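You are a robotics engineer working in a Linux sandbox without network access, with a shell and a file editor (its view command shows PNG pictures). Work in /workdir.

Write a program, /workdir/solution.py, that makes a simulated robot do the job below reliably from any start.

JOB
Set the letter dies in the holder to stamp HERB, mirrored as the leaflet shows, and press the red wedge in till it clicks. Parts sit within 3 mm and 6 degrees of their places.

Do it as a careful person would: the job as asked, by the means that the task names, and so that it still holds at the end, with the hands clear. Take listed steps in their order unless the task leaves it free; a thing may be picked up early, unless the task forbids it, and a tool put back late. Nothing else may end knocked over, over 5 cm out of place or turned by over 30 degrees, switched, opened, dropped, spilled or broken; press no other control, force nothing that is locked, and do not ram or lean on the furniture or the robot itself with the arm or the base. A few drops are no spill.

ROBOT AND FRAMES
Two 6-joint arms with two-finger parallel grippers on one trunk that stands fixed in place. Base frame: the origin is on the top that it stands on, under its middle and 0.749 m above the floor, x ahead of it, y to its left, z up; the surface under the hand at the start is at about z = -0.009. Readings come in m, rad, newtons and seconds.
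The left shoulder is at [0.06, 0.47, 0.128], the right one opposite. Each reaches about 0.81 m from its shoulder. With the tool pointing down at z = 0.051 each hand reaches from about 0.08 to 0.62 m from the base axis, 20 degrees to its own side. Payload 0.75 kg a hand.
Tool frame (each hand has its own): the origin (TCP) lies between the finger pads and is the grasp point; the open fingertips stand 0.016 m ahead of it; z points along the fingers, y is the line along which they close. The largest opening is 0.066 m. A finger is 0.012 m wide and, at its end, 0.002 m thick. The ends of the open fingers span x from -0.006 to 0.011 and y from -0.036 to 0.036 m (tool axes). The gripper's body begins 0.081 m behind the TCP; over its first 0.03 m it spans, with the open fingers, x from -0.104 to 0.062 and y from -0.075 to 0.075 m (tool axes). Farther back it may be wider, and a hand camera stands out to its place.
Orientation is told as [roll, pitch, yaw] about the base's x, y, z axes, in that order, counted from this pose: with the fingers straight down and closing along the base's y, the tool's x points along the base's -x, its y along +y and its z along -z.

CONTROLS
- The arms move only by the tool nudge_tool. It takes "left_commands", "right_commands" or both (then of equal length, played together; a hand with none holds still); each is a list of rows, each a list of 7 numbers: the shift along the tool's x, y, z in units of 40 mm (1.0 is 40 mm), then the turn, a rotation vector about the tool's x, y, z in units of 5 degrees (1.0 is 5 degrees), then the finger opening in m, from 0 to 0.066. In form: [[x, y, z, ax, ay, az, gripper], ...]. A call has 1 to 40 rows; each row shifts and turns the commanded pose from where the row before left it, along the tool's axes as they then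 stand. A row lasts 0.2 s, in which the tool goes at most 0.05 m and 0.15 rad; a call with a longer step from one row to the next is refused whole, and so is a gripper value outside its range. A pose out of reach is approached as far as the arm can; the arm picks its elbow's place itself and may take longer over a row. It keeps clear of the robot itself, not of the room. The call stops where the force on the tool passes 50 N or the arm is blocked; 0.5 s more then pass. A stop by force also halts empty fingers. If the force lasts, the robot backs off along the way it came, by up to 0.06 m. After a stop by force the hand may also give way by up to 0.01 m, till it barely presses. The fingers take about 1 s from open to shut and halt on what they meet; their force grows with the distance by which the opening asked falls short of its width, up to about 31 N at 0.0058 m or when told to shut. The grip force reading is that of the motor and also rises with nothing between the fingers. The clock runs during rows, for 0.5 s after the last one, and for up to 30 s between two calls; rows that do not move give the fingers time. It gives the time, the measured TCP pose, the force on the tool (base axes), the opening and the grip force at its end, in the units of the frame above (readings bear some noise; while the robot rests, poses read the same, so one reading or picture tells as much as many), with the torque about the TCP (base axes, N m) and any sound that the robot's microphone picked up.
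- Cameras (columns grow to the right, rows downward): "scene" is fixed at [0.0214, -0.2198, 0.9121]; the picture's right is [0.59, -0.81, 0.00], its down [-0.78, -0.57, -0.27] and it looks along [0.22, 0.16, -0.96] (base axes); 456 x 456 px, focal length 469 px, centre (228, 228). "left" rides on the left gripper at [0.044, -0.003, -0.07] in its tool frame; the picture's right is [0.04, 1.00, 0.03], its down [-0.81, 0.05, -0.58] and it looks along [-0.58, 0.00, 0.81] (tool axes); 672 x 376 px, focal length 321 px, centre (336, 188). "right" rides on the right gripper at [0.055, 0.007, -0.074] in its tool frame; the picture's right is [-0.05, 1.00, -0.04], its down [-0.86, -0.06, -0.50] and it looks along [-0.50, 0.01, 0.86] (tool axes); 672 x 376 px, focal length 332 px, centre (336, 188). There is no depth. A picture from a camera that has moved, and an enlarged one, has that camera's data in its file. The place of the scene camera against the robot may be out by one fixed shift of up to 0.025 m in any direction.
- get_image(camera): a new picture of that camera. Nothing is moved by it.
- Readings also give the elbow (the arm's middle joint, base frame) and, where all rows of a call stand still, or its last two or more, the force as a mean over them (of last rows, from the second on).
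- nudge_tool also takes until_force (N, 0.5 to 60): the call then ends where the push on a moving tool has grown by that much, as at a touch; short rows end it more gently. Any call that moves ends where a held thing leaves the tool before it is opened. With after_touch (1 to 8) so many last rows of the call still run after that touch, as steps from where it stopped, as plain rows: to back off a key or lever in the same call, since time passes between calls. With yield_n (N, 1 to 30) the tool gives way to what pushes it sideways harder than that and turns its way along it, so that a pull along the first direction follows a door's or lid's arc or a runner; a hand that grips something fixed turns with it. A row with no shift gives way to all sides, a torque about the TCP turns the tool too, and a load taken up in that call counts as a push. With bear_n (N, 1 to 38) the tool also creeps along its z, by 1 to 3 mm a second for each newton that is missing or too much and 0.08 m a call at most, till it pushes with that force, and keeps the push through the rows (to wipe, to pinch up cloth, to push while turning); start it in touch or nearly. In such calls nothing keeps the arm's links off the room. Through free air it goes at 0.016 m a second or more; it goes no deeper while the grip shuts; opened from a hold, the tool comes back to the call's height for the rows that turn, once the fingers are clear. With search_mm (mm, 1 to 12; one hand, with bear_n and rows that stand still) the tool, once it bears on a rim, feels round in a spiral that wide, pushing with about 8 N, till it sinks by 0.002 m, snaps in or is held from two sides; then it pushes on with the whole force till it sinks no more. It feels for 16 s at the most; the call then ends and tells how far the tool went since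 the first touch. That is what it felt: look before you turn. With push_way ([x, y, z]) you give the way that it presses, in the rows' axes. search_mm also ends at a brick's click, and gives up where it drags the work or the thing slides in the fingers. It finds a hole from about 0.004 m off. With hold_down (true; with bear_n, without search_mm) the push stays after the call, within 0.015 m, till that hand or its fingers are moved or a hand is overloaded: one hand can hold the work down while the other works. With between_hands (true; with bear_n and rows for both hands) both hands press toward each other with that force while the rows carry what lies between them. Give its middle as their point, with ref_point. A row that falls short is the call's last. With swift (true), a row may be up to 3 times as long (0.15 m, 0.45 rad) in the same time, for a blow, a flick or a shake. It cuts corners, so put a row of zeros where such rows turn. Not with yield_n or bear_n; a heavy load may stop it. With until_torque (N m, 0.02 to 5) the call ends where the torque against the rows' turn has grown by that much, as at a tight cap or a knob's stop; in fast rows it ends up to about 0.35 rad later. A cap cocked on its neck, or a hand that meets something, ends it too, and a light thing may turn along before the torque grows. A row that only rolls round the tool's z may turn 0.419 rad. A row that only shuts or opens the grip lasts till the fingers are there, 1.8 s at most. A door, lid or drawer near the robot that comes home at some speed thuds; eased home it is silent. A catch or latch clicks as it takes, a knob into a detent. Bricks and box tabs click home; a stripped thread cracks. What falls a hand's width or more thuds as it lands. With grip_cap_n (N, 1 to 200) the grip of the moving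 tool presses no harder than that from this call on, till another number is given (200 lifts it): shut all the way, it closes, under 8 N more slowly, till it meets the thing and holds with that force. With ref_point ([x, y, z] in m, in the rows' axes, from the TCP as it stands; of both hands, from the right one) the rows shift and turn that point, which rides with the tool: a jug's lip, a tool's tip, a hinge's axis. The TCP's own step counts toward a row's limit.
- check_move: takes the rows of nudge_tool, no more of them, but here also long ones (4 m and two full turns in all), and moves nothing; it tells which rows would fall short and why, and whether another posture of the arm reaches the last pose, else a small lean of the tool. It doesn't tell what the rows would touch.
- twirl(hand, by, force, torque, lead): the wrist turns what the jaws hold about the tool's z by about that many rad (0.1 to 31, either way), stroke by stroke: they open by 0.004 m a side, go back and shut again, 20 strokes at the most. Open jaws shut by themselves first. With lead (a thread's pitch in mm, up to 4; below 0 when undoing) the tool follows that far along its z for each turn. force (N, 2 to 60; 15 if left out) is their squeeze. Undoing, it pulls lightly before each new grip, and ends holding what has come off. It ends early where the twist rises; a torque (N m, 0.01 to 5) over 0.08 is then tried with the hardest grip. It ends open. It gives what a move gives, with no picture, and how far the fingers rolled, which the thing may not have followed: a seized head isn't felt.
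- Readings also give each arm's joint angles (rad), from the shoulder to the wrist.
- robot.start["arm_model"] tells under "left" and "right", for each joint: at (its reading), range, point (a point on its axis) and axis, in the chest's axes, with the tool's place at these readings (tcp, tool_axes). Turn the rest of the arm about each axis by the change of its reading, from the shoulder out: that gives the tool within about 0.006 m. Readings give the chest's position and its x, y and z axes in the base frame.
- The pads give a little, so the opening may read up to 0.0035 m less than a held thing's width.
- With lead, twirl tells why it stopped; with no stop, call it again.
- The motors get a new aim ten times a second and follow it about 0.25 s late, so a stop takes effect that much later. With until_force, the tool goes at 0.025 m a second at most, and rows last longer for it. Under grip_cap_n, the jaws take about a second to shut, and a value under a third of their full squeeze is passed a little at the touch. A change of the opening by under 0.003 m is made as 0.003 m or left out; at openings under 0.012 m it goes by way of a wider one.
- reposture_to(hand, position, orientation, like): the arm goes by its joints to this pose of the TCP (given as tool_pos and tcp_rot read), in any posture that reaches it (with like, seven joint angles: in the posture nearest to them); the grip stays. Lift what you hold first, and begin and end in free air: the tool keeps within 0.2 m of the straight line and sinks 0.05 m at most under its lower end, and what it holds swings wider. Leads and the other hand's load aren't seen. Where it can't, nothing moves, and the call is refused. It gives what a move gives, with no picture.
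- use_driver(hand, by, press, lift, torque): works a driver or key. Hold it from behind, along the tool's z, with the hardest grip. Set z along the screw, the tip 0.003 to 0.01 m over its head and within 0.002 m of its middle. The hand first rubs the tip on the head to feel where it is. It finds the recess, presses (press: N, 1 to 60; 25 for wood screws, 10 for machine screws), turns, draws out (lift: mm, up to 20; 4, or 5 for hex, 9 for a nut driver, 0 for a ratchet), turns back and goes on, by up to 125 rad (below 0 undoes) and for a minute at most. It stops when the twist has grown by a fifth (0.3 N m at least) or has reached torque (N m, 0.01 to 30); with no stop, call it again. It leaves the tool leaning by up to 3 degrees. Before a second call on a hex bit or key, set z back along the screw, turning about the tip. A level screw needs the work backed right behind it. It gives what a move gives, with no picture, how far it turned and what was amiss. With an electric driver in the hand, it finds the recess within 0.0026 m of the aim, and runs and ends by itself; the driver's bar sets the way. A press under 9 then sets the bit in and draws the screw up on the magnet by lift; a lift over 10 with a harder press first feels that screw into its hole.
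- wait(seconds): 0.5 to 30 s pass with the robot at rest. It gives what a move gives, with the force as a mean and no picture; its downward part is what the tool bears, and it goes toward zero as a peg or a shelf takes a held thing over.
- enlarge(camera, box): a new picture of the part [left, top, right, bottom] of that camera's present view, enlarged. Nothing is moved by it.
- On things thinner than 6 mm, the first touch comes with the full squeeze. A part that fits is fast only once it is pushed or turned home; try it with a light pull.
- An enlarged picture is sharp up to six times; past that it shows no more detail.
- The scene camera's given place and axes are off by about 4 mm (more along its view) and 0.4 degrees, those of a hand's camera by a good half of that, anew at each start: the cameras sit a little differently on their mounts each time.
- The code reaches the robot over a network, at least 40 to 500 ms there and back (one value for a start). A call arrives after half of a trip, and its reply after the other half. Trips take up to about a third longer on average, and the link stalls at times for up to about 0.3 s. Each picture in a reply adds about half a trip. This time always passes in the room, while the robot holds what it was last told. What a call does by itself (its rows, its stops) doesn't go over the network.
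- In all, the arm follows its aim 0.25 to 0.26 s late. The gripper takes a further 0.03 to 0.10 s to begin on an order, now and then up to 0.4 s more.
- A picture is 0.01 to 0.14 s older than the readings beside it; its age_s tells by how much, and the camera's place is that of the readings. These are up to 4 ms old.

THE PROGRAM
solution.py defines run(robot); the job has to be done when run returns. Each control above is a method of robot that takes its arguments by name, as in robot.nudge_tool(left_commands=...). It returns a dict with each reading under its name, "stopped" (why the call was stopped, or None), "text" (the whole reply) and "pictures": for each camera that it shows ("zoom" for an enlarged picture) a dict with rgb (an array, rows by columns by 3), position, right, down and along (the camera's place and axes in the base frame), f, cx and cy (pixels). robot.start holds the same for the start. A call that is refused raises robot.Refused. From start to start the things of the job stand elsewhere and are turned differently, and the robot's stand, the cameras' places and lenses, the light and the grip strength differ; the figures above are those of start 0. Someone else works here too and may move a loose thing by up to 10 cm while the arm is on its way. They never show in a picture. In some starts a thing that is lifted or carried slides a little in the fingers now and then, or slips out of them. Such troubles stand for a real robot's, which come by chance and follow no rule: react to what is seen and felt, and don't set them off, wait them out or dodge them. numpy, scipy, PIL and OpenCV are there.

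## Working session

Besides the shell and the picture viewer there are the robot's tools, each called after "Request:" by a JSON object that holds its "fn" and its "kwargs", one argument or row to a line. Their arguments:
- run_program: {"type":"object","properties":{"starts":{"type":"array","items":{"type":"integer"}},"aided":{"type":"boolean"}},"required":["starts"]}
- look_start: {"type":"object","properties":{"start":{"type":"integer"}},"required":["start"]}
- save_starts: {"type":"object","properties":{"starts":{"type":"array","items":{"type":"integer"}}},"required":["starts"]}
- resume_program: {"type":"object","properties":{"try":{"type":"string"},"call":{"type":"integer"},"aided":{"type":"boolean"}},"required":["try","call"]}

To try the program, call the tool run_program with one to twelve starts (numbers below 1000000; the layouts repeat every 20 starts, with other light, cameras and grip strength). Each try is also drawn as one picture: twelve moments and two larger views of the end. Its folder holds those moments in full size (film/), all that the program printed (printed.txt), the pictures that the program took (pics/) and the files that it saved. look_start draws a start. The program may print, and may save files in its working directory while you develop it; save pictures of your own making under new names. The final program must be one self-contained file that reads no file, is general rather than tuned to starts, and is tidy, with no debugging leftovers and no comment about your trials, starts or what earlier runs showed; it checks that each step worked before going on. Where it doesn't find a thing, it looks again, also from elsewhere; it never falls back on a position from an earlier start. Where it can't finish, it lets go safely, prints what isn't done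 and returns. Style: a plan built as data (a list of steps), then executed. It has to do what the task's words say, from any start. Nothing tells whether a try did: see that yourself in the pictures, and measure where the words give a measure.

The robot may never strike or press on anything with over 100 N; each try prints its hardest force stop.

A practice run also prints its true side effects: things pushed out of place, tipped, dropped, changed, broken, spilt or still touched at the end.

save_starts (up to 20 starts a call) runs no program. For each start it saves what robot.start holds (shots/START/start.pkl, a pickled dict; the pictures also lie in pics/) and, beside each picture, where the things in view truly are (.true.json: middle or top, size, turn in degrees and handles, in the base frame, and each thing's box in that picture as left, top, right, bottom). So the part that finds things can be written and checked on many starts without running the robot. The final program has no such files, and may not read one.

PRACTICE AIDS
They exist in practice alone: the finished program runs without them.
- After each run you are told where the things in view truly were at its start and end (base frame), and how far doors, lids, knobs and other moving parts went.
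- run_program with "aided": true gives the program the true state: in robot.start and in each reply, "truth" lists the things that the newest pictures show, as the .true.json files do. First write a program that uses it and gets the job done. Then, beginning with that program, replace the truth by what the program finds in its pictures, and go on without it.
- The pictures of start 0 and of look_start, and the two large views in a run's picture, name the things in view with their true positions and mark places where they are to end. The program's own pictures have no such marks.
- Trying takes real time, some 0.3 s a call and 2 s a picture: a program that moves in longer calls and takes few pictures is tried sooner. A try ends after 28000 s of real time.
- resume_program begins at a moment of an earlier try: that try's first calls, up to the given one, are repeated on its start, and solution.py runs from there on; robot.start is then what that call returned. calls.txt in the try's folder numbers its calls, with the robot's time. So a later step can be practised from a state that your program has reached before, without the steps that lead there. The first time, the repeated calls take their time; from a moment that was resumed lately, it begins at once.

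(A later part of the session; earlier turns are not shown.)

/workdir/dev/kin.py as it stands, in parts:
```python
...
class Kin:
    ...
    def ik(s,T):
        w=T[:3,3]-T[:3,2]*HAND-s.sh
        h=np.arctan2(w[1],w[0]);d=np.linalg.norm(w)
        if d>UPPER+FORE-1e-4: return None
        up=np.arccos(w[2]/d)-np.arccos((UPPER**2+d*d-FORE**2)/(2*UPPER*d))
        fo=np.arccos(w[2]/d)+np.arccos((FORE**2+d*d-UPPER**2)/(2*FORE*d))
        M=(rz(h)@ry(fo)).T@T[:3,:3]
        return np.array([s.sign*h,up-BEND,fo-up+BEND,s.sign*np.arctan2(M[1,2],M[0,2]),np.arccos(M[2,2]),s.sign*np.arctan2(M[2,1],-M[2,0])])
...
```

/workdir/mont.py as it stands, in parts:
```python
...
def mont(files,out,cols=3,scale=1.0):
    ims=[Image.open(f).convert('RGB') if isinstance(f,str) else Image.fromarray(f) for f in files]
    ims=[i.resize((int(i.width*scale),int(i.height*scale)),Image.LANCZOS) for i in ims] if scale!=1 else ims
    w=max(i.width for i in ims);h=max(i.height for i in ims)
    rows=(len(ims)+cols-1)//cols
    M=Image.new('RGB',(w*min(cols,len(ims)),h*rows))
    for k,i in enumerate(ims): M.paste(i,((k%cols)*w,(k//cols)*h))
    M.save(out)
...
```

```bash
cd /workdir && cat src/2_view.py && cat dev/kin.py && cat dev/t_blob.py && cat mont.py
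```

```text
# ---------------------------------------------------------------- pictures

Fit = namedtuple("Fit", "quality change information misfit")
NO_FIT = Fit(0.0, np.zeros(6), np.zeros((6, 6)), 1.0)


def camera_pose(picture):
    u, _, vt = np.linalg.svd(np.array([picture[k] for k in ("right", "down", "along")]).T)
    return frame(np.array(picture["position"]) * 1000, u @ vt)


class View:
    """One picture, and the fitting of shapes to it. Poses are in the camera's frame."""

    def __init__(self, camera, picture):
        self.camera, self.read = camera, camera_pose(picture)
        self.f, self.centre = picture["f"], np.array([picture["cx"], picture["cy"]]) - 0.5
        self.rgb = np.asarray(picture["rgb"], np.float32)
        self.size = np.array(self.rgb.shape[1::-1])
        self.covered = np.zeros(self.rgb.shape[:2], np.uint8)
        r, g, b = cv2.split(self.rgb)
        self.redness = (r - g) / (r + g + 20)
        self.channels = [*cv2.split(22 * np.sqrt(self.rgb + 10)), 0.3 * (r - 0.35 * b),
                         100 * np.clip(self.redness, -0.05, 0.4)]
        self.maps = {0: self.edge_maps()}

    def edge_maps(self):
        """For each kind of edge, a complex picture of the edges' direction and clarity."""
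        smooth = [cv2.GaussianBlur(c, (0, 0), 0.8) for c in self.channels]
        g = [(cv2.Sobel(c, -1, 1, 0) + 1j * cv2.Sobel(c, -1, 0, 1)) / 8 for c in smooth]
        doubled = self.blur(sum(c * c for c in g[:3]), 0.8)
        energy = self.blur(sum(abs(c) ** 2 for c in g[:3]), 0.8).real
        signed = [c / np.sqrt(abs(c) ** 2 + 12) for c in g[3:]]
        return np.array([doubled / (energy + 12), *signed], np.complex64)

    @staticmethod
    def blur(image, sigma):
        parts = cv2.GaussianBlur(np.dstack([image.real, image.imag]), (0, 0), sigma)
        return parts[..., 0] + 1j * parts[..., 1]

    def project(self, T, points):
        p = apply(T, points)
        return p[..., :2] / np.maximum(p[..., 2:], 1) * self.f + self.centre

    def ray(self, pixel):
        return np.r_[(pixel - self.centre) / self.f, 1]

    def shows(self, pixels):
        inside = ((pixels > 3) & (pixels < self.size - 4)).all(-1)
        u, v = np.moveaxis(np.clip(pixels, 0, self.size - 1).astype(int), -1, 0)
        return inside & (self.covered[v, u] == 0)

    def cover(self, T, points):
        hull = cv2.convexHull(np.int32(np.clip(self.project(T, points), -2e4, 2e4)))
        cv2.fillConvexPoly(self.covered, hull, 1)
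        cv2.polylines(self.covered, [hull], True, 1, 9)

    def trace(self, T, samples):
        """The samples' pixels and their unit normals, toward the inner side."""
        points = samples[:, :3]
        pixels = self.project(T, points)
        along = self.project(T, points + 0.1 * samples[:, 3:6]) - pixels
        inward = self.project(T, points + 0.1 * samples[:, 6:9]) - pixels
        normals = along[:, ::-1] * (1, -1) / (norm(along, axis=1)[:, None] + 1e-12)
        return pixels, normals * np.where((normals * inward).sum(1) < 0, -1, 1)[:, None]

    def score(self, T, samples, reach=0, stride=1):
        """How well the samples lie on edges at the best shift within reach, and that shift."""
        level = stride if reach else 0
        if level not in self.maps:
            self.maps[level] = np.array([self.blur(m, 0.6 * stride) for m in self.maps[0]])
            self.maps[level][:, self.covered > 0] = 0
            self.maps[level][:, [0, -1]] = self.maps[level][:, :, [0, -1]] = 0
        pixels, normals = self.trace(T, samples)
        kinds = samples[:, 9].astype(int)
        wanted = np.complex64(normals[:, 0] - 1j * normals[:, 1])
        wanted[kinds == PLAIN] **= 2
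        shifts = stride * np.arange(-math.ceil(reach / stride), math.ceil(reach / stride) + 1)
        u, v = (np.clip(np.rint(pixels[:, [k]]).astype(int) + shifts, 0, self.size[k] - 1)
                for k in (0, 1))
        rows = (kinds[:, None] * self.size[1] + v) * self.size[0]
        found = self.maps[level].take(rows[:, None, :] + u[:, :, None])
        scores = np.einsum("n,nuv->uv", wanted, found).real / len(samples)
        return scores.max(), shifts[list(np.unravel_index(scores.argmax(), scores.shape))]

    def search(self, T, samples, prior):
        """The change of pose, within what the prior allows, that puts the shape on its edges."""
        root = np.linalg.cholesky(prior)
        pixels, J = slope(lambda d: self.project(T @ twist(root @ d), samples[:, :3]), 6)
        drift = J.mean(0)
        reach = np.clip(3.2 * norm(drift, 2), 4, 150)
        stride = int(np.clip(min(reach / 10, np.ptp(pixels, axis=0).max() / 20), 1, 5))
        to_shift = np.linalg.pinv(drift)
        in_place = np.eye(6) - to_shift @ drift
        _, sizes, ways = np.linalg.svd(J.reshape(-1, 6) @ in_place, full_matrices=False)
        counts = np.minimum(1.8 * sizes / math.sqrt(len(samples)) / max(stride, 2), 6).astype(int)
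        grids = [np.linspace(-2.6, 2.6, 2 * n + 1) * n / (n + 0.3) for n in counts]
        few = samples[::len(samples) // 200 + 1]
        results = []
        for steps in itertools.product(*grids):
            if norm(steps) < 3.2:
                change = in_place @ ways.T @ steps
                score, shift = self.score(T @ twist(root @ change), few, reach, stride)
                change = change + to_shift @ shift
                results.append((score * (1 - 0.005 * change @ change), root @ change))
        return max(results, key=lambda r: r[0])[1], stride

    def nearest_edges(self, pixels, normals, kinds, width):
        """The way along each normal to the edge nearby, and how far to trust it."""
        steps = np.arange(-3 * width - 3, 3 * width + 3.1, 0.5)
        aside = np.array([-1.2, 0, 1.2])[:, None, None] * (normals[:, ::-1] * (1, -1))
        grid = (pixels + aside)[:, :, None] + steps[:, None] * normals[:, None]
        grid = np.float32(grid).reshape(-1, len(steps), 2)
        cuts = [cv2.remap(c, grid, None, cv2.INTER_LINEAR, borderMode=cv2.BORDER_REPLICATE)
                for c in self.channels]
        cuts = np.reshape(cuts, (5, 3, len(pixels), -1)).mean(1)
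        rise = 2 * gaussian_filter1d(cuts, 1.2, order=1, mode="nearest")
        energy = np.array([(rise[:3] ** 2).mean(0), *np.maximum(rise[3:], 0) ** 2])
        energy = gaussian_filter1d(energy[kinds, np.arange(len(kinds))], 1.2)
        window = np.exp(-0.5 * (steps / width) ** 2)
        total = energy @ window + 1e-9
        offsets = energy @ (window * steps) / total
        spread = energy @ (window * steps ** 2) / total - offsets ** 2
        return offsets, total / (total + 6 * window.sum()) / (spread + 0.3)

    def fit(self, T, visible, prior):
        """Fit a shape expected at T. `visible` gives the samples in view at a pose."""
        samples = visible(T)
        if len(samples) < 20:
            return NO_FIT
        change, stride = self.search(T, samples, prior)
        stiffness = inv(prior)
        for width in [w for w in (5, 4, 3, 2) if w <= stride + 1] + [1.5, 1.2, 1.2]:
            samples = visible(T @ twist(change))
            if len(samples) < 20:
                return NO_FIT
            kinds = samples[:, 9].astype(int)
            _, J = slope(lambda d: self.project(T @ twist(change + d), samples[:, :3]), 6)
            for _ in range(3):
                pixels, normals = self.trace(T @ twist(change), samples)
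                offsets, weights = self.nearest_edges(pixels, normals, kinds, width)
                weights *= np.where(kinds == PLAIN, 0.6, 1) / (1 + (2 * offsets / width) ** 2)
                across = np.einsum("nk,nkj->nj", normals, J)
                information = across.T @ (across * weights[:, None])
                pull = 1.4 * across.T @ (weights * offsets) - stiffness @ change
                change = change + np.linalg.solve(information + stiffness, pull)
        T = T @ twist(change)
        quality, marked = self.score(T, samples)[0], kinds != PLAIN
        if marked.sum() < 25:
            return Fit(quality, change, information, 1.0)
        quality = (quality + self.score(T, samples[marked])[0]) / 2
        return Fit(quality, change, information, np.minimum(offsets[marked] ** 2, 1).mean())

    def blobs(self, density):
        """Pixels of red and of brass patches; density is the picture's pixels per mm."""
        r, g, b = cv2.split(cv2.GaussianBlur(self.rgb, (0, 0), 0.8))
        ground = cv2.medianBlur(np.uint8(self.rgb), 2 * min(int(45 * density), 100) + 1)
        r0, g0, _ = cv2.split(np.float32(ground))
        redness = (r - g) / (r + g + 20)
        red = (redness > 0.2) & (g - b < 0.45 * (r - g))
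        brass = (redness > np.minimum((r0 - g0) / (r0 + g0 + 20) + 0.07, 0.03)) & (redness > -0.05)
        brass &= (g - b > 0.1 * (g + b + 20)) & ((r > 1.3 * r0) | (g < 0.7 * g0)) & ~red
        join = np.ones((2 * int(2.5 * density) + 1,) * 2, np.uint8)
        found = []
        for kind, mask, least in ((RED, red, 15), (LETTER, brass, 100)):
            mask = cv2.morphologyEx(np.uint8(mask & (self.covered == 0)), cv2.MORPH_CLOSE, join)
            _, labels, stats, _ = cv2.connectedComponentsWithStats(mask)
            for label, area in enumerate(stats[:, 4] / density ** 2):
                if label and least < area < 5000:
                    pixels = np.argwhere(labels == label)[:, ::-1]
                    longest = np.linalg.eigh(np.cov(pixels.T))[1][:, 1]
                    parts = np.array_split(pixels[np.argsort(pixels @ longest)], area // 1250 + 1)
                    found += [(kind, part.mean(0)) for part in parts]
        return found


import numpy as np, pickle
from scipy.spatial.transform import Rotation
np.set_printoptions(precision=4,suppress=True,linewidth=200)
DOWN = np.diag([-1.0, 1.0, -1.0])
def rot(v): return Rotation.from_rotvec(v).as_matrix()
def rotvec(R): return Rotation.from_matrix(R).as_rotvec()
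def rx(a): return rot([a,0,0])
def ry(a): return rot([0,a,0])
def rz(a): return rot([0,0,a])
def frame(p=(0,0,0),R=np.eye(3)):
    T=np.eye(4);T[:3,:3]=R;T[:3,3]=p;return T
inv=np.linalg.inv
UPPER,BEND,FORE,HAND=np.hypot(.3,.05955),np.arctan2(.05955,.3),0.3,0.1997
class Kin:
    def __init__(s,side):
        s.side=side;s.sign=1 if side=='right' else -1
        s.sh=np.array([.06,-.47*s.sign,.128])
    def fk(s,q):
        A=rz(s.sign*q[0])
        e=s.sh+A@ry(q[1]+BEND)@[0,0,UPPER]
        B=A@ry(q[1]+q[2]);w=e+B@[0,0,FORE]
        R=B@rz(s.sign*q[3])@ry(q[4])@rz(s.sign*q[5])
        return frame(w+R[:,2]*HAND,R)
    def ik(s,T):
        w=T[:3,3]-T[:3,2]*HAND-s.sh
        h=np.arctan2(w[1],w[0]);d=np.linalg.norm(w)
        if d>UPPER+FORE-1e-4: return None
        up=np.arccos(w[2]/d)-np.arccos((UPPER**2+d*d-FORE**2)/(2*UPPER*d))
        fo=np.arccos(w[2]/d)+np.arccos((FORE**2+d*d-UPPER**2)/(2*FORE*d))
        M=(rz(h)@ry(fo)).T@T[:3,:3]
        return np.array([s.sign*h,up-BEND,fo-up+BEND,s.sign*np.arctan2(M[1,2],M[0,2]),np.arccos(M[2,2]),s.sign*np.arctan2(M[2,1],-M[2,0])])
def readpose(r,h): return frame(r[h+'_tool_pos'],Rotation.from_euler('xyz',r[h+'_tcp_rot']).as_matrix()@DOWN)
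class Arm(Kin):
    def __init__(s,robot,side):
        Kin.__init__(s,side);s.robot=robot;s.take(robot.start);s.cmd=s.T.copy();s.grip=.066
    def take(s,r):
        s.r=r;s.T=readpose(r,s.side);s.q=s.ik(s.T)
    def send(s,poses,**k):
        rows=[];c=s.cmd
        for T in poses:
            D=inv(c)@T;rows.append([*map(float,D[:3,3]/.04),*map(float,np.degrees(rotvec(D[:3,:3]))/5),s.grip]);c=T
        for i in range(0,len(rows),40):
            s.take(s.robot.nudge_tool(**{s.side+'_commands':rows[i:i+40]},**k))
            if s.r['stopped']: print('STOP',s.r['stopped'])
        s.cmd=c
    def moveq(s,q,n=None,still=0,**k):
        q0=s.ik(s.cmd)
        n=n or int(max(np.abs(q-q0)[:3].sum()/.07,np.abs(q-q0).sum()/.14))+1
        s.send([s.fk(q0+(q-q0)*min(i+1,n)/n) for i in range(n+still)],**k)
    def move(s,T,**k): s.moveq(s.ik(T),**k)
import sys,json,pickle;sys.path.insert(0,'.')
exec(open('src/1_geometry.py').read()+open('src/2_view.py').read())
from mont import mont
ims=[]
for i in range(20):
    p=pickle.load(open(f'shots/{i}/start.pkl','rb'))['pictures']['scene'];v=View('scene',p)
    d=v.f/norm(v.read[:3,3]-[280,-50,0]);im=p['rgb'].copy()
    for k,px in v.blobs(d):
        r=v.read[:3,:3]@v.ray(px);P=v.read[:3,3]+r*(10-v.read[2,3])/r[2]
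        if 0<P[0]<560 and abs(P[1])<450: cv2.circle(im,tuple(np.int32(px)),12,(255,0,255) if k==RED else (0,0,255),1)
    for z in(0,50,100,200,300):cv2.circle(im,tuple(np.int32(v.project(inv(v.read),[0,0,z]))),2,(255,255,0),-1)
    ims.append(im)
mont([ims[i] for i in(2,7,10,13,14,17)],'pics/a.png',3)
import sys,numpy as np
from PIL import Image
def mont(files,out,cols=3,scale=1.0):
    ims=[Image.open(f).convert('RGB') if isinstance(f,str) else Image.fromarray(f) for f in files]
    ims=[i.resize((int(i.width*scale),int(i.height*scale)),Image.LANCZOS) for i in ims] if scale!=1 else ims
    w=max(i.width for i in ims);h=max(i.height for i in ims)
    rows=(len(ims)+cols-1)//cols
    M=Image.new('RGB',(w*min(cols,len(ims)),h*rows))
    for k,i in enumerate(ims): M.paste(i,((k%cols)*w,(k//cols)*h))
    M.save(out)
if __name__=='__main__':
    mont(sys.argv[4:],sys.argv[1],int(sys.argv[2]),float(sys.argv[3]))
```

```bash
cd /workdir && cat solution.py && ls runs/006_start5 runs/007_start4 && python -c "
import pickle
d=pickle.load(open('runs/006_start5/data.pkl','rb'))
print(len(d))
for p in d: print(p['tag'],p.get('side'),p.get('zoom'),round(p['f']),p['rgb'].shape)
print(d[0].keys()); print(d[0]['truth'])
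"
```

```text
import numpy as np, pickle
from scipy.spatial.transform import Rotation
np.set_printoptions(precision=4,suppress=True,linewidth=200)
DOWN = np.diag([-1.0, 1.0, -1.0])
def rot(v): return Rotation.from_rotvec(v).as_matrix()
def rotvec(R): return Rotation.from_matrix(R).as_rotvec()
def rx(a): return rot([a,0,0])
def ry(a): return rot([0,a,0])
def rz(a): return rot([0,0,a])
def frame(p=(0,0,0),R=np.eye(3)):
    T=np.eye(4);T[:3,:3]=R;T[:3,3]=p;return T
inv=np.linalg.inv
UPPER,BEND,FORE,HAND=np.hypot(.3,.05955),np.arctan2(.05955,.3),0.3,0.1997
class Kin:
    def __init__(s,side):
        s.side=side;s.sign=1 if side=='right' else -1
        s.sh=np.array([.06,-.47*s.sign,.128])
    def fk(s,q):
        A=rz(s.sign*q[0])
        e=s.sh+A@ry(q[1]+BEND)@[0,0,UPPER]
        B=A@ry(q[1]+q[2]);w=e+B@[0,0,FORE]
        R=B@rz(s.sign*q[3])@ry(q[4])@rz(s.sign*q[5])
        return frame(w+R[:,2]*HAND,R)
    def ik(s,T):
        w=T[:3,3]-T[:3,2]*HAND-s.sh
        h=np.arctan2(w[1],w[0]);d=np.linalg.norm(w)
        if d>UPPER+FORE-1e-4: return None
        up=np.arccos(w[2]/d)-np.arccos((UPPER**2+d*d-FORE**2)/(2*UPPER*d))
        fo=np.arccos(w[2]/d)+np.arccos((FORE**2+d*d-UPPER**2)/(2*FORE*d))
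        M=(rz(h)@ry(fo)).T@T[:3,:3]
        return np.array([s.sign*h,up-BEND,fo-up+BEND,s.sign*np.arctan2(M[1,2],M[0,2]),np.arccos(M[2,2]),s.sign*np.arctan2(M[2,1],-M[2,0])])
def readpose(r,h): return frame(r[h+'_tool_pos'],Rotation.from_euler('xyz',r[h+'_tcp_rot']).as_matrix()@DOWN)
class Arm(Kin):
    def __init__(s,robot,side):
        Kin.__init__(s,side);s.robot=robot;s.take(robot.start);s.cmd=s.T.copy();s.grip=.066
    def take(s,r):
        s.r=r;s.T=readpose(r,s.side);s.q=s.ik(s.T)
    def send(s,poses,**k):
        rows=[];c=s.cmd
        for T in poses:
            D=inv(c)@T;rows.append([*map(float,D[:3,3]/.04),*map(float,np.degrees(rotvec(D[:3,:3]))/5),s.grip]);c=T
        for i in range(0,len(rows),40):
            s.take(s.robot.nudge_tool(**{s.side+'_commands':rows[i:i+40]},**k))
            if s.r['stopped']: print('STOP',s.r['stopped'])
        s.cmd=c
    def moveq(s,q,n=None,still=0,**k):
        q0=s.ik(s.cmd)
        n=n or int(max(np.abs(q-q0)[:3].sum()/.07,np.abs(q-q0).sum()/.14))+1
        s.send([s.fk(q0+(q-q0)*min(i+1,n)/n) for i in range(n+still)],**k)
    def move(s,T,**k): s.moveq(s.ik(T),**k)
def cam(p): return frame(p['position'],np.array([p['right'],p['down'],p['along']]).T)
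def proj(p,X):
    d=np.array(X)-p['position'];return np.array([p['cx']+p['f']*(d@p['right'])/(d@p['along']),p['cy']+p['f']*(d@p['down'])/(d@p['along'])])
def run(robot):
    a=Arm(robot,'right');l=Arm(robot,'left');shots=[];log=[]
    l.move(frame([.28,.47,.22],DOWN))
    sc=robot.start['pictures']['scene'];X=np.array([.25,-.15,.2])
    v=X-sc['position'];v/=np.linalg.norm(v);z=np.array([0,0,-1.]);z-=v*(v@z);z/=np.linalg.norm(z)
    for y,g in((v,.066),(np.cross(v,z),.066),(np.cross(v,z),.028),(np.cross(v,z),0)):
        for s in(1,-1):
            T=frame(X+.06*z,np.array([np.cross(s*y,z),s*y,z]).T);q=a.ik(T);print(q)
            if abs(q[5])<1.58: break
        a.grip=g;a.moveq(q,still=8)
        u=proj(sc,X)
        p=robot.enlarge(camera='scene',box=[u[0]-70,u[1]-70,u[0]+70,u[1]+70])['pictures']['zoom'];p['T']=a.T;shots.append(p)
        u=proj(sc,T[:3,3]-.015*z)
        p=robot.enlarge(camera='scene',box=[u[0]-36,u[1]-36,u[0]+36,u[1]+36])['pictures']['zoom'];p['T']=a.T;shots.append(p)
        p=robot.get_image(camera='right')['pictures']['right'];p['T']=a.T;p['grip']=a.r['right_grip_width'];shots.append(p)
    a.grip=.04
    a.move(frame([.28,-.05,.14],rz(1.2)@DOWN));a.move(frame([.28,-.05,.08],rz(1.2)@DOWN),still=3)
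    for j,st in((0,.0007),(3,.001),(4,.001),(5,.002),(1,.002),(2,.0015)):
        for s in [1]*20+[-1]*24:
            q=a.ik(a.cmd);q[j]+=s*st;a.moveq(q,n=1);log.append((j,q,a.T,a.r['right_joint angles']))
    pickle.dump((shots,log),open('data.pkl','wb'))
runs/006_start5:
calls.txt
data.pkl
film
film.png
pics
printed.txt
solution.py

runs/007_start4:
calls.txt
data.pkl
film
film.png
pics
printed.txt
solution.py
93
scene scene False 401 (456, 456, 3)
leaflet scene True 2407 (456, 456, 3)
die holder scene True 1604 (456, 456, 3)
letter b die left False 305 (376, 672, 3)
letter b die left True 961 (376, 672, 3)
letter b die left False 305 (376, 672, 3)
letter b die left True 961 (376, 672, 3)
letter b die left False 305 (376, 672, 3)
letter b die left True 961 (376, 672, 3)
letter b die left False 305 (376, 672, 3)
letter b die left True 1218 (376, 672, 3)
die holder left False 305 (376, 672, 3)
die holder left False 305 (376, 672, 3)
die holder left False 305 (376, 672, 3)
die holder left False 305 (376, 672, 3)
die holder left False 305 (376, 672, 3)
die holder left False 305 (376, 672, 3)
die holder left False 305 (376, 672, 3)
die holder left False 305 (376, 672, 3)
die holder left False 305 (376, 672, 3)
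die holder left False 305 (376, 672, 3)
letter s die left False 305 (376, 672, 3)
letter s die left True 961 (376, 672, 3)
letter s die left False 305 (376, 672, 3)
letter s die left True 961 (376, 672, 3)
letter s die left False 305 (376, 672, 3)
letter s die left True 961 (376, 672, 3)
letter s die left False 305 (376, 672, 3)
letter s die left True 1217 (376, 672, 3)
letter a die left False 305 (376, 672, 3)
letter a die left True 961 (376, 672, 3)
letter a die left False 305 (376, 672, 3)
letter a die left True 961 (376, 672, 3)
letter a die left False 305 (376, 672, 3)
letter a die left True 961 (376, 672, 3)
letter a die left False 305 (376, 672, 3)
letter a die left True 1216 (376, 672, 3)
letter r die right False 314 (376, 672, 3)
letter r die right True 988 (376, 672, 3)
letter r die right False 314 (376, 672, 3)
letter r die right True 988 (376, 672, 3)
letter r die right False 314 (376, 672, 3)
letter r die right True 988 (376, 672, 3)
letter r die right False 314 (376, 672, 3)
letter r die right True 1252 (376, 672, 3)
letter e die right False 314 (376, 672, 3)
letter e die right True 988 (376, 672, 3)
letter e die right False 314 (376, 672, 3)
letter e die right True 988 (376, 672, 3)
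letter e die right False 314 (376, 672, 3)
letter e die right True 988 (376, 672, 3)
letter e die right False 314 (376, 672, 3)
letter e die right True 1252 (376, 672, 3)
letter h die right False 314 (376, 672, 3)
letter h die right True 988 (376, 672, 3)
letter h die right False 314 (376, 672, 3)
letter h die right True 988 (376, 672, 3)
letter h die right False 314 (376, 672, 3)
letter h die right True 989 (376, 672, 3)
letter h die right False 314 (376, 672, 3)
letter h die right True 1253 (376, 672, 3)
locking wedge right False 314 (376, 672, 3)
locking wedge right True 988 (376, 672, 3)
locking wedge right False 314 (376, 672, 3)
locking wedge right True 988 (376, 672, 3)
locking wedge right False 314 (376, 672, 3)
locking wedge right True 989 (376, 672, 3)
locking wedge right False 314 (376, 672, 3)
locking wedge right True 1252 (376, 672, 3)
locking wedge right False 314 (376, 672, 3)
locking wedge right True 1648 (376, 672, 3)
locking wedge right False 314 (376, 672, 3)
locking wedge right True 1648 (376, 672, 3)
locking wedge right False 314 (376, 672, 3)
locking wedge right True 1318 (376, 672, 3)
die holder right False 314 (376, 672, 3)
die holder right False 314 (376, 672, 3)
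die holder right False 314 (376, 672, 3)
die holder right False 314 (376, 672, 3)
die holder right False 314 (376, 672, 3)
die holder right False 314 (376, 672, 3)
die holder right False 314 (376, 672, 3)
die holder right False 314 (376, 672, 3)
die holder right False 314 (376, 672, 3)
die holder right False 314 (376, 672, 3)
letter l die right False 314 (376, 672, 3)
letter l die right True 988 (376, 672, 3)
letter l die right False 314 (376, 672, 3)
letter l die right True 988 (376, 672, 3)
letter l die right False 314 (376, 672, 3)
letter l die right True 988 (376, 672, 3)
letter l die right False 314 (376, 672, 3)
letter l die right True 1253 (376, 672, 3)
dict_keys(['position', 'right', 'down', 'along', 'f', 'cx', 'cy', 'age_s', 'rgb', 'tag', 'side', 'truth', 'zoom'])
{'letter b die': {'name': 'letter b die', 'centre': [0.323, 0.08, 0.011], 'size': [0.018, 0.029, 0.029], 'yaw': 152.0, 'tilt': 0, 'foot_top_z': [-0.003, 0.026]}, 'letter r die': {'name': 'letter r die', 'centre': [0.303, -0.16, 0.011], 'size': [0.019, 0.029, 0.029], 'yaw': -59.0, 'tilt': 0, 'foot_top_z': [-0.003, 0.026]}, 'letter e die': {'name': 'letter e die', 'centre': [0.246, -0.115, 0.011], 'size': [0.017, 0.029, 0.029], 'yaw': 54.0, 'tilt': 0, 'foot_top_z': [-0.003, 0.026]}, 'letter h die': {'name': 'letter h die', 'centre': [0.115, -0.116, 0.011], 'size': [0.021, 0.029, 0.029], 'yaw': -79.0, 'tilt': 0, 'foot_top_z': [-0.003, 0.026]}, 'locking wedge': {'name': 'locking wedge', 'centre': [0.391, -0.155, 0.004], 'size': [0.015, 0.021, 0.026], 'yaw': 115.0, 'tilt': 90, 'foot_top_z': [-0.003, 0.011]}, 'die holder': {'name': 'die holder', 'centre': [0.24, 0.054, 0.011], 'size': [0.147, 0.076, 0.028], 'yaw': -67.0, 'tilt': 0, 'foot_top_z': [-0.003, 0.025]}, 'leaflet': {'name': 'leaflet', 'centre': [0.569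, -0.002, 0.12], 'size': [0.391, 0.18, 0.247], 'yaw': -90.0, 'tilt': 0, 'foot_top_z': [-0.003, 0.244]}, 'letter s die': {'name': 'letter s die', 'centre': [0.276, 0.209, 0.011], 'size': [0.016, 0.029, 0.029], 'yaw': 88.0, 'tilt': 0, 'foot_top_z': [-0.003, 0.026]}, 'letter l die': {'name': 'letter l die', 'centre': [0.32, -0.213, 0.011], 'size': [0.015, 0.029, 0.029], 'yaw': -99.0, 'tilt': 0, 'foot_top_z': [-0.003, 0.026]}, 'letter a die': {'name': 'letter a die', 'centre': [0.204, 0.186, 0.011], 'size': [0.021, 0.029, 0.029], 'yaw': -91.0, 'tilt': 0, 'foot_top_z': [-0.003, 0.025]}, 'herb soap bar': {'name': 'herb soap bar', 'centre': [0.399, 0.411, 0.015], 'size': [0.093, 0.059, 0.038], 'yaw': -21.0, 'tilt': 0, 'foot_top_z': [-0.003, 0.034]}}
```

View /workdir/start0/pics/000_scene.png

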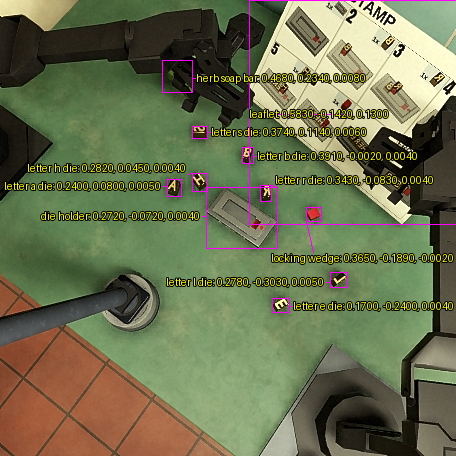

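View /workdir/start0/pics/000_right.png

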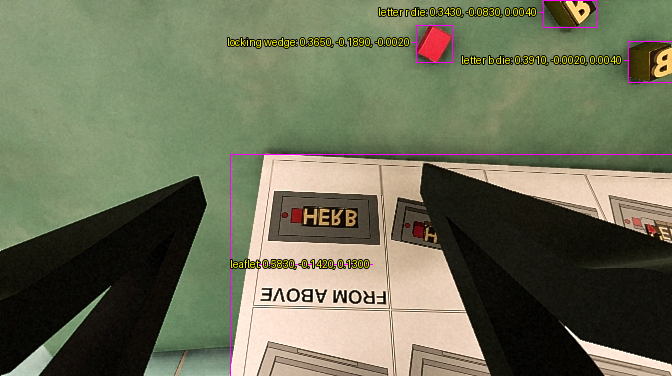

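View /workdir/start0/pics/000_left.png

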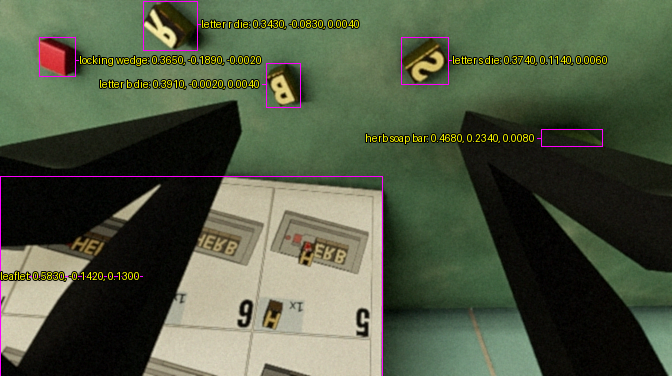

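```bash
cd /workdir && python -c "
import pickle
from mont import mont
d=pickle.load(open('runs/006_start5/data.pkl','rb'))
e=pickle.load(open('runs/006_start7/data.pkl','rb'))
f=pickle.load(open('runs/006_start12/data.pkl','rb'))
mont([x[i]['rgb'] for x in (d,e,f) for i in (0,1,2)],'pics/a.png',3)
"; cat dev/k2.py dev/g_finger.py; cat runs/007_start4/calls.txt | head -30
```

```text
from g_holder import *
np.set_printoptions(precision=2,floatmode='fixed')
V=pickle.load(open('dev/holder_views2.pkl','rb'))
g=np.array([11.5,58.25,28.03,-43.47,29.95,14.77,44.44,10.5,53.02,3.73,12.47,24.16,35.51]);S,B=model(g)
def mm(T):
    T=T.copy();T[:3,3]*=1000;return T
for st in(5,7,12):
  W=[p for p in V if p['st']==st and p['side']!='scene']
  for p in W:
    p['Tf'],q,p['m']=fit(p,p['Tf'],S,B,sigs=(1.2,)*5);k=Kin(p['side']);p['qr']=k.ik(p['T']);p['mount']=inv(mm(k.fk(p['qr'])))@cammm(p)
  for mode in('free','off','off+sag'):
    def res(x,full=False):
        r=[];out=[]
        H=truepose(W[0]['truth']['die holder'])@frame(x[:3]+[0,0,2.84*W[0]['s']],rz(x[3]/57.3));s=W[0]['s']*(1+x[4]/100)
        for p in W:
            a=x[5:20] if p['side']=='left' else x[20:35];q=p['qr'].copy();k=Kin(p['side'])
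            m3=np.sin(q[1]+q[2]+q[4]);m2=np.sin(q[1]+q[2])+.25*m3;m1=np.sin(q[1]+.196)+.6*m2
            q=q+np.radians(a[:6]);
            if mode=='off+sag': q[[1,2,4]]+=np.radians(a[6:9]*[m1,m2,m3])
            T=inv(mm(k.fk(q))@p['mount']@frame(a[9:12],rot(np.radians(a[12:]))))@H;T[:3,3]/=s
            if mode=='free':T=p['Tf']
            ok,tg,n,w=p['m'];r.append(((proj(p,tf(T,S[ok,:3]))-tg)*n).sum(1)*np.sqrt(w)*.3)
            out.append(tf(inv(T)@p['Tf'],np.array([0,0,24.])) -[0,0,24])
        if full: return np.sqrt(np.mean(np.concatenate(r)**2))/.3,np.array(out)
        return np.r_[np.concatenate(r),x/np.r_[.4,.4,.4,.3,.3,([3]*6+[1]*3+[2]*3+[.25]*3)*2]]
    o=least_squares(res,np.zeros(35),diff_step=None,max_nfev=1 if mode=='free' else 20);e,out=res(o.x,True)
    print(st,mode,round(e,3),'rms mm',out.std(0))
    if mode!='free':print('  ',o.x[:5],'\n  ',o.x[5:20],'\n  ',o.x[20:])
from geo import *
names='zt x0 x1 yi th s0 s1 si so tilt'.split()
g0=np.array([16,-2.4,8,0,1.5,.33,.27,.086,.45,0])
def model(g,w=66):
    zt,x0,x1,yi,th,s0,s1,si,so,tl=g;S=[]
    for s in(1,-1):
        y=w/2+yi
        S+=[seg((x0,s*y,zt-tl),(x0-s0*40,s*(y+si*40),zt-tl-40),24),seg((x1,s*(y+th),zt+tl),(x1+s1*25,s*(y+th+so*25),zt+tl-25),20),seg((x0,s*y,zt-tl),(x1,s*y,zt+tl),8)]
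    return np.vstack(S),[]
V=[]
for i in range(20):
    d=pickle.load(open(f'shots/{i}/start.pkl','rb'))
    for h in('left','right'):
        p=d['pictures'][h];p['T']=readpose(d,h);p['grip']=d[h+'_grip_width'];p['id']=(i,h);V.append(p)
for p in pickle.load(open('runs/007_start4/data.pkl','rb'))[0][8:9]: p['id']=(4,'right');V+=[p]*1;print(p['grip'])
ids=sorted({p['id'] for p in V})
for p in V:
    T=p['T'].copy();T[:3,3]*=1000;p['T0']=inv(cammm(p))@T;p['mask']=np.zeros(p['rgb'].shape[:2],bool)
    p['feat']=np.sqrt(p['rgb'].astype(np.float32)+4)*14
    S,B=model(g0,p['grip']*1000);T=coarse(p,p['T0'],S,B,[0],25,(-.06,-.03,0,.03,.06));p['v']=np.r_[(T-p['T0'])[:3,3],0,0,0]
g=g0.copy();X={p['id']:p['v'] for p in V[::-1]}
for sig in(6,5,4,4,3,3,2,2,2,1.5,1.5,1.5,1.5):
    n=len(g)+6*len(ids);pr=np.r_[[.01,.01,.01,.01,100,.01,.01,.01,1e4,.01],np.tile([2.3**-2]*3+[.004**-2]*3,len(ids))];A=np.diag(pr);b=pr*np.r_[g-g0,np.concatenate([X[i] for i in ids])];rs=[]
    for p in V:
        S,B=model(g,p['grip']*1000);v=X[p['id']];p['Tf']=step(v)@p['T0'];ok=visible(p,p['Tf'],S,B);tg,nn,w=match(p,p['Tf'],S[ok],sig,feat=p['feat'])
        f=lambda x:((proj(p,tf(step(x[-6:])@p['T0'],model(x[:-6],p['grip']*1000)[0][ok,:3]))-tg)*nn).sum(1)
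        x=np.r_[g,v];r=f(x);J=np.array([(f(x+e*1e-4)-r)/1e-4 for e in np.eye(len(x))]).T;w=w/(1+(r/.5/sig)**2)*.3
        k=np.r_[np.arange(len(g)),len(g)+6*ids.index(p['id'])+np.arange(6)];A[np.ix_(k,k)]+=J.T@(J*w[:,None]);b[k]+=J.T@(w*r);rs.append(np.median(abs(r)))
    d=-np.linalg.solve(A,b);g+=d[:len(g)]
    for j,i in enumerate(ids):X[i]=X[i]+d[len(g)+6*j:][:6]
print(' '.join(f'{n}={v:.3f}' for n,v in zip(names,g)));print(np.round(rs,2));M=np.array(list(X.values()));print(M.mean(0),M.std(0))
mont([draw(p,p['Tf'],*model(g,p['grip']*1000),k=1,crop=False) for p in (V[0],V[3],V[-1],V[30])],'pics/a.png',2)
1 7.6 s nudge_tool
2 13.0 s nudge_tool
3 13.1 s enlarge
4 13.3 s enlarge
5 13.4 s get_image
6 18.1 s nudge_tool
7 18.2 s enlarge
8 18.4 s enlarge
9 18.5 s get_image
10 21.4 s nudge_tool
11 21.5 s enlarge
12 21.6 s enlarge
13 21.8 s get_image
14 24.7 s nudge_tool
15 24.8 s enlarge
16 24.9 s enlarge
17 25.1 s get_image
18 30.9 s nudge_tool
19 32.7 s nudge_tool
20 33.5 s nudge_tool
21 34.3 s nudge_tool
22 35.1 s nudge_tool
23 35.9 s nudge_tool
24 36.7 s nudge_tool
25 37.5 s nudge_tool
26 38.4 s nudge_tool
27 39.2 s nudge_tool
28 40.0 s nudge_tool
29 40.8 s nudge_tool
30 41.6 s nudge_tool
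```

View /workdir/pics/a.png

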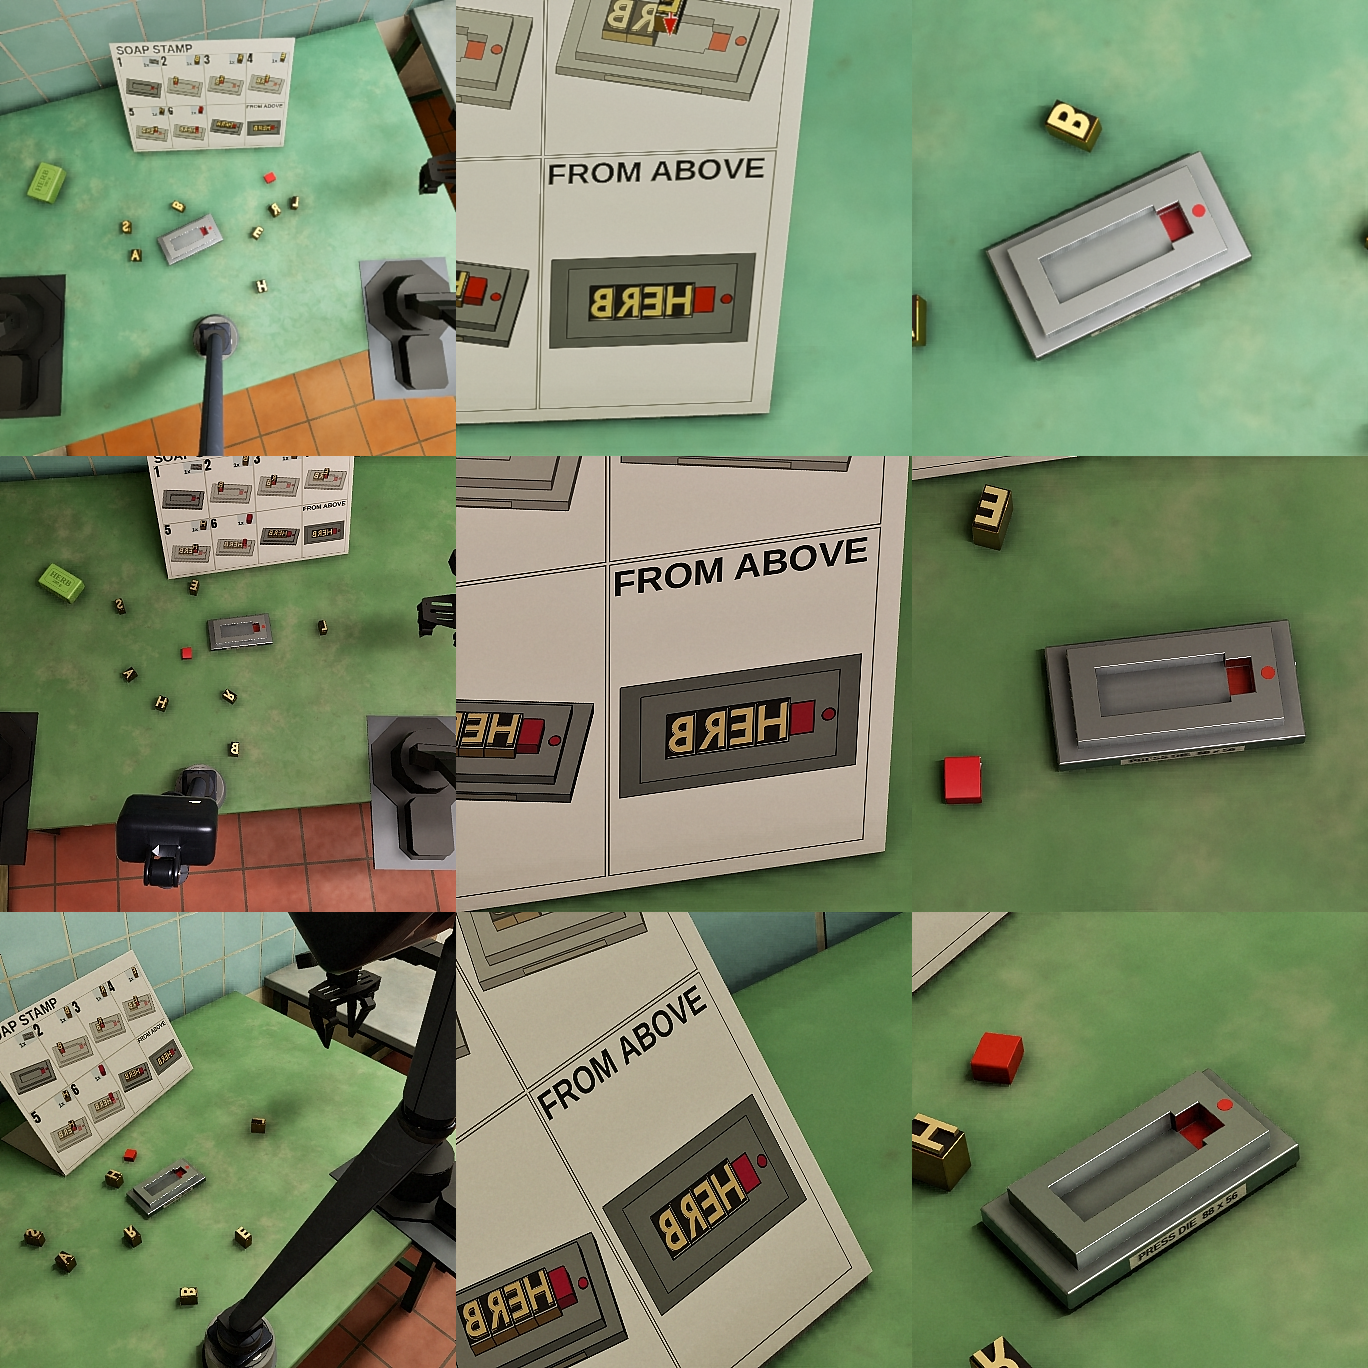

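```bash
cd /workdir && cat > dev/p1.py <<'E'
import sys;sys.path.insert(0,'dev')
from kin import *
import cv2
shots,log=pickle.load(open('runs/007_start4/data.pkl','rb'))
k=Kin('right')
im=np.full((900,1400,3),255,np.uint8)
Q=np.array([k.ik(T) for j,q,T,a in log]);C=np.array([q for j,q,T,a in log])
for j in range(6):
    y0=110+j*145
    for A,c in((C,(255,0,0)),(Q,(0,0,255))):
        cv2.polylines(im,[np.int32(np.c_[np.arange(len(A))*5+20,y0-(A[:,j]-C[0,j])*2500])],False,c,1)
cv2.imwrite('pics/a.png',im)
print(log[0][3],log[0][2]);print({k:v for k,v in shots[2].items() if k!='rgb'})
d=pickle.load(open('shots/0/start.pkl','rb'));print({k:v for k,v in d.items() if k not in('pictures','arm_model')})
E
python dev/p1.py
```

```text
[1.087, 0.468, 0.0, 1.393, -0.009, 1.274, -0.108] [[-0.3651 -0.9309  0.0109  0.2831]
 [-0.9309  0.3652  0.0032 -0.0482]
 [-0.007  -0.009  -0.9999  0.0837]
 [ 0.      0.      0.      1.    ]]
{'position': array([ 0.2134, -0.1808,  0.2139]), 'right': array([-0.4559,  0.794 ,  0.4022]), 'down': array([0.8206, 0.2   , 0.5353]), 'along': array([ 0.3445,  0.5741, -0.7428]), 'f': 339.4, 'cx': 336.0, 'cy': 188.0, 'age_s': 0.029, 'T': array([[-0.844 , -0.4869, -0.2249,  0.2401],
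       [-0.5362,  0.7575,  0.3724, -0.1271],
       [-0.011 ,  0.4349, -0.9004,  0.1495],
       [ 0.    ,  0.    ,  0.    ,  1.    ]]), 'grip': 0.066}
{'stopped': None, 'text': 'time_s: 0.0\nleft_tool_pos: [0.3469, 0.0554, 0.2028]\nleft_tcp_rot: [0.021, 0.016, -0.009]\nleft_ft_force: [-0.4, 0.9, 0.2]\nleft_ft_torque: [0.01, 0.03, 0.01]\nleft_grip_width: 0.0659\nleft_grip_force: 0.1\nleft_joint angles: [0.965, 0.581, 0.0, 0.799, 0.002, 1.785, 0.955]\nleft_elbow: [0.1821, 0.294, 0.3459]\nright_tool_pos: [0.3833, -0.2828, 0.2296]\nright_tcp_rot: [-0.011, 0.017, 0.002]\nright_ft_force: [-0.9, -0.3, 0.1]\nright_ft_torque: [0.01, 0.01, 0.01]\nright_grip_width: 0.0659\nright_grip_force: 0.1\nright_joint angles: [0.525, 0.061, 0.0, 1.491, 0.0, 1.609, 0.522]\nright_elbow: [0.127, -0.4312, 0.4241]\nchest position: [0.0001, 0.0, 0.1279]\nchest axes: [[1.0, -0.0002, 0.0], [0.0002, 1.0, 0.0], [0.0, 0.0, 1.0]]', 'time_s': 0.0, 'left_tool_pos': [0.3469, 0.0554, 0.2028], 'left_tcp_rot': [0.021, 0.016, -0.009], 'left_ft_force': [-0.4, 0.9, 0.2], 'left_ft_torque': [0.01, 0.03, 0.01], 'left_grip_width': 0.0659, 'left_grip_force': 0.1, 'left_joint angles': [0.965, 0.581, 0.0, 0.799, 0.002, 1.785, 0.955], 'left_elbow': [0.1821, 0.294, 0.3459], 'right_tool_pos': [0.3833, -0.2828, 0.2296], 'right_tcp_rot': [-0.011, 0.017, 0.002], 'right_ft_force': [-0.9, -0.3, 0.1], 'right_ft_torque': [0.01, 0.01, 0.01], 'right_grip_width': 0.0659, 'right_grip_force': 0.1, 'right_joint angles': [0.525, 0.061, 0.0, 1.491, 0.0, 1.609, 0.522], 'right_elbow': [0.127, -0.4312, 0.4241], 'chest position': [0.0001, 0.0, 0.1279], 'chest axes': [[1.0, -0.0002, 0.0], [0.0002, 1.0, 0.0], [0.0, 0.0, 1.0]]}
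```

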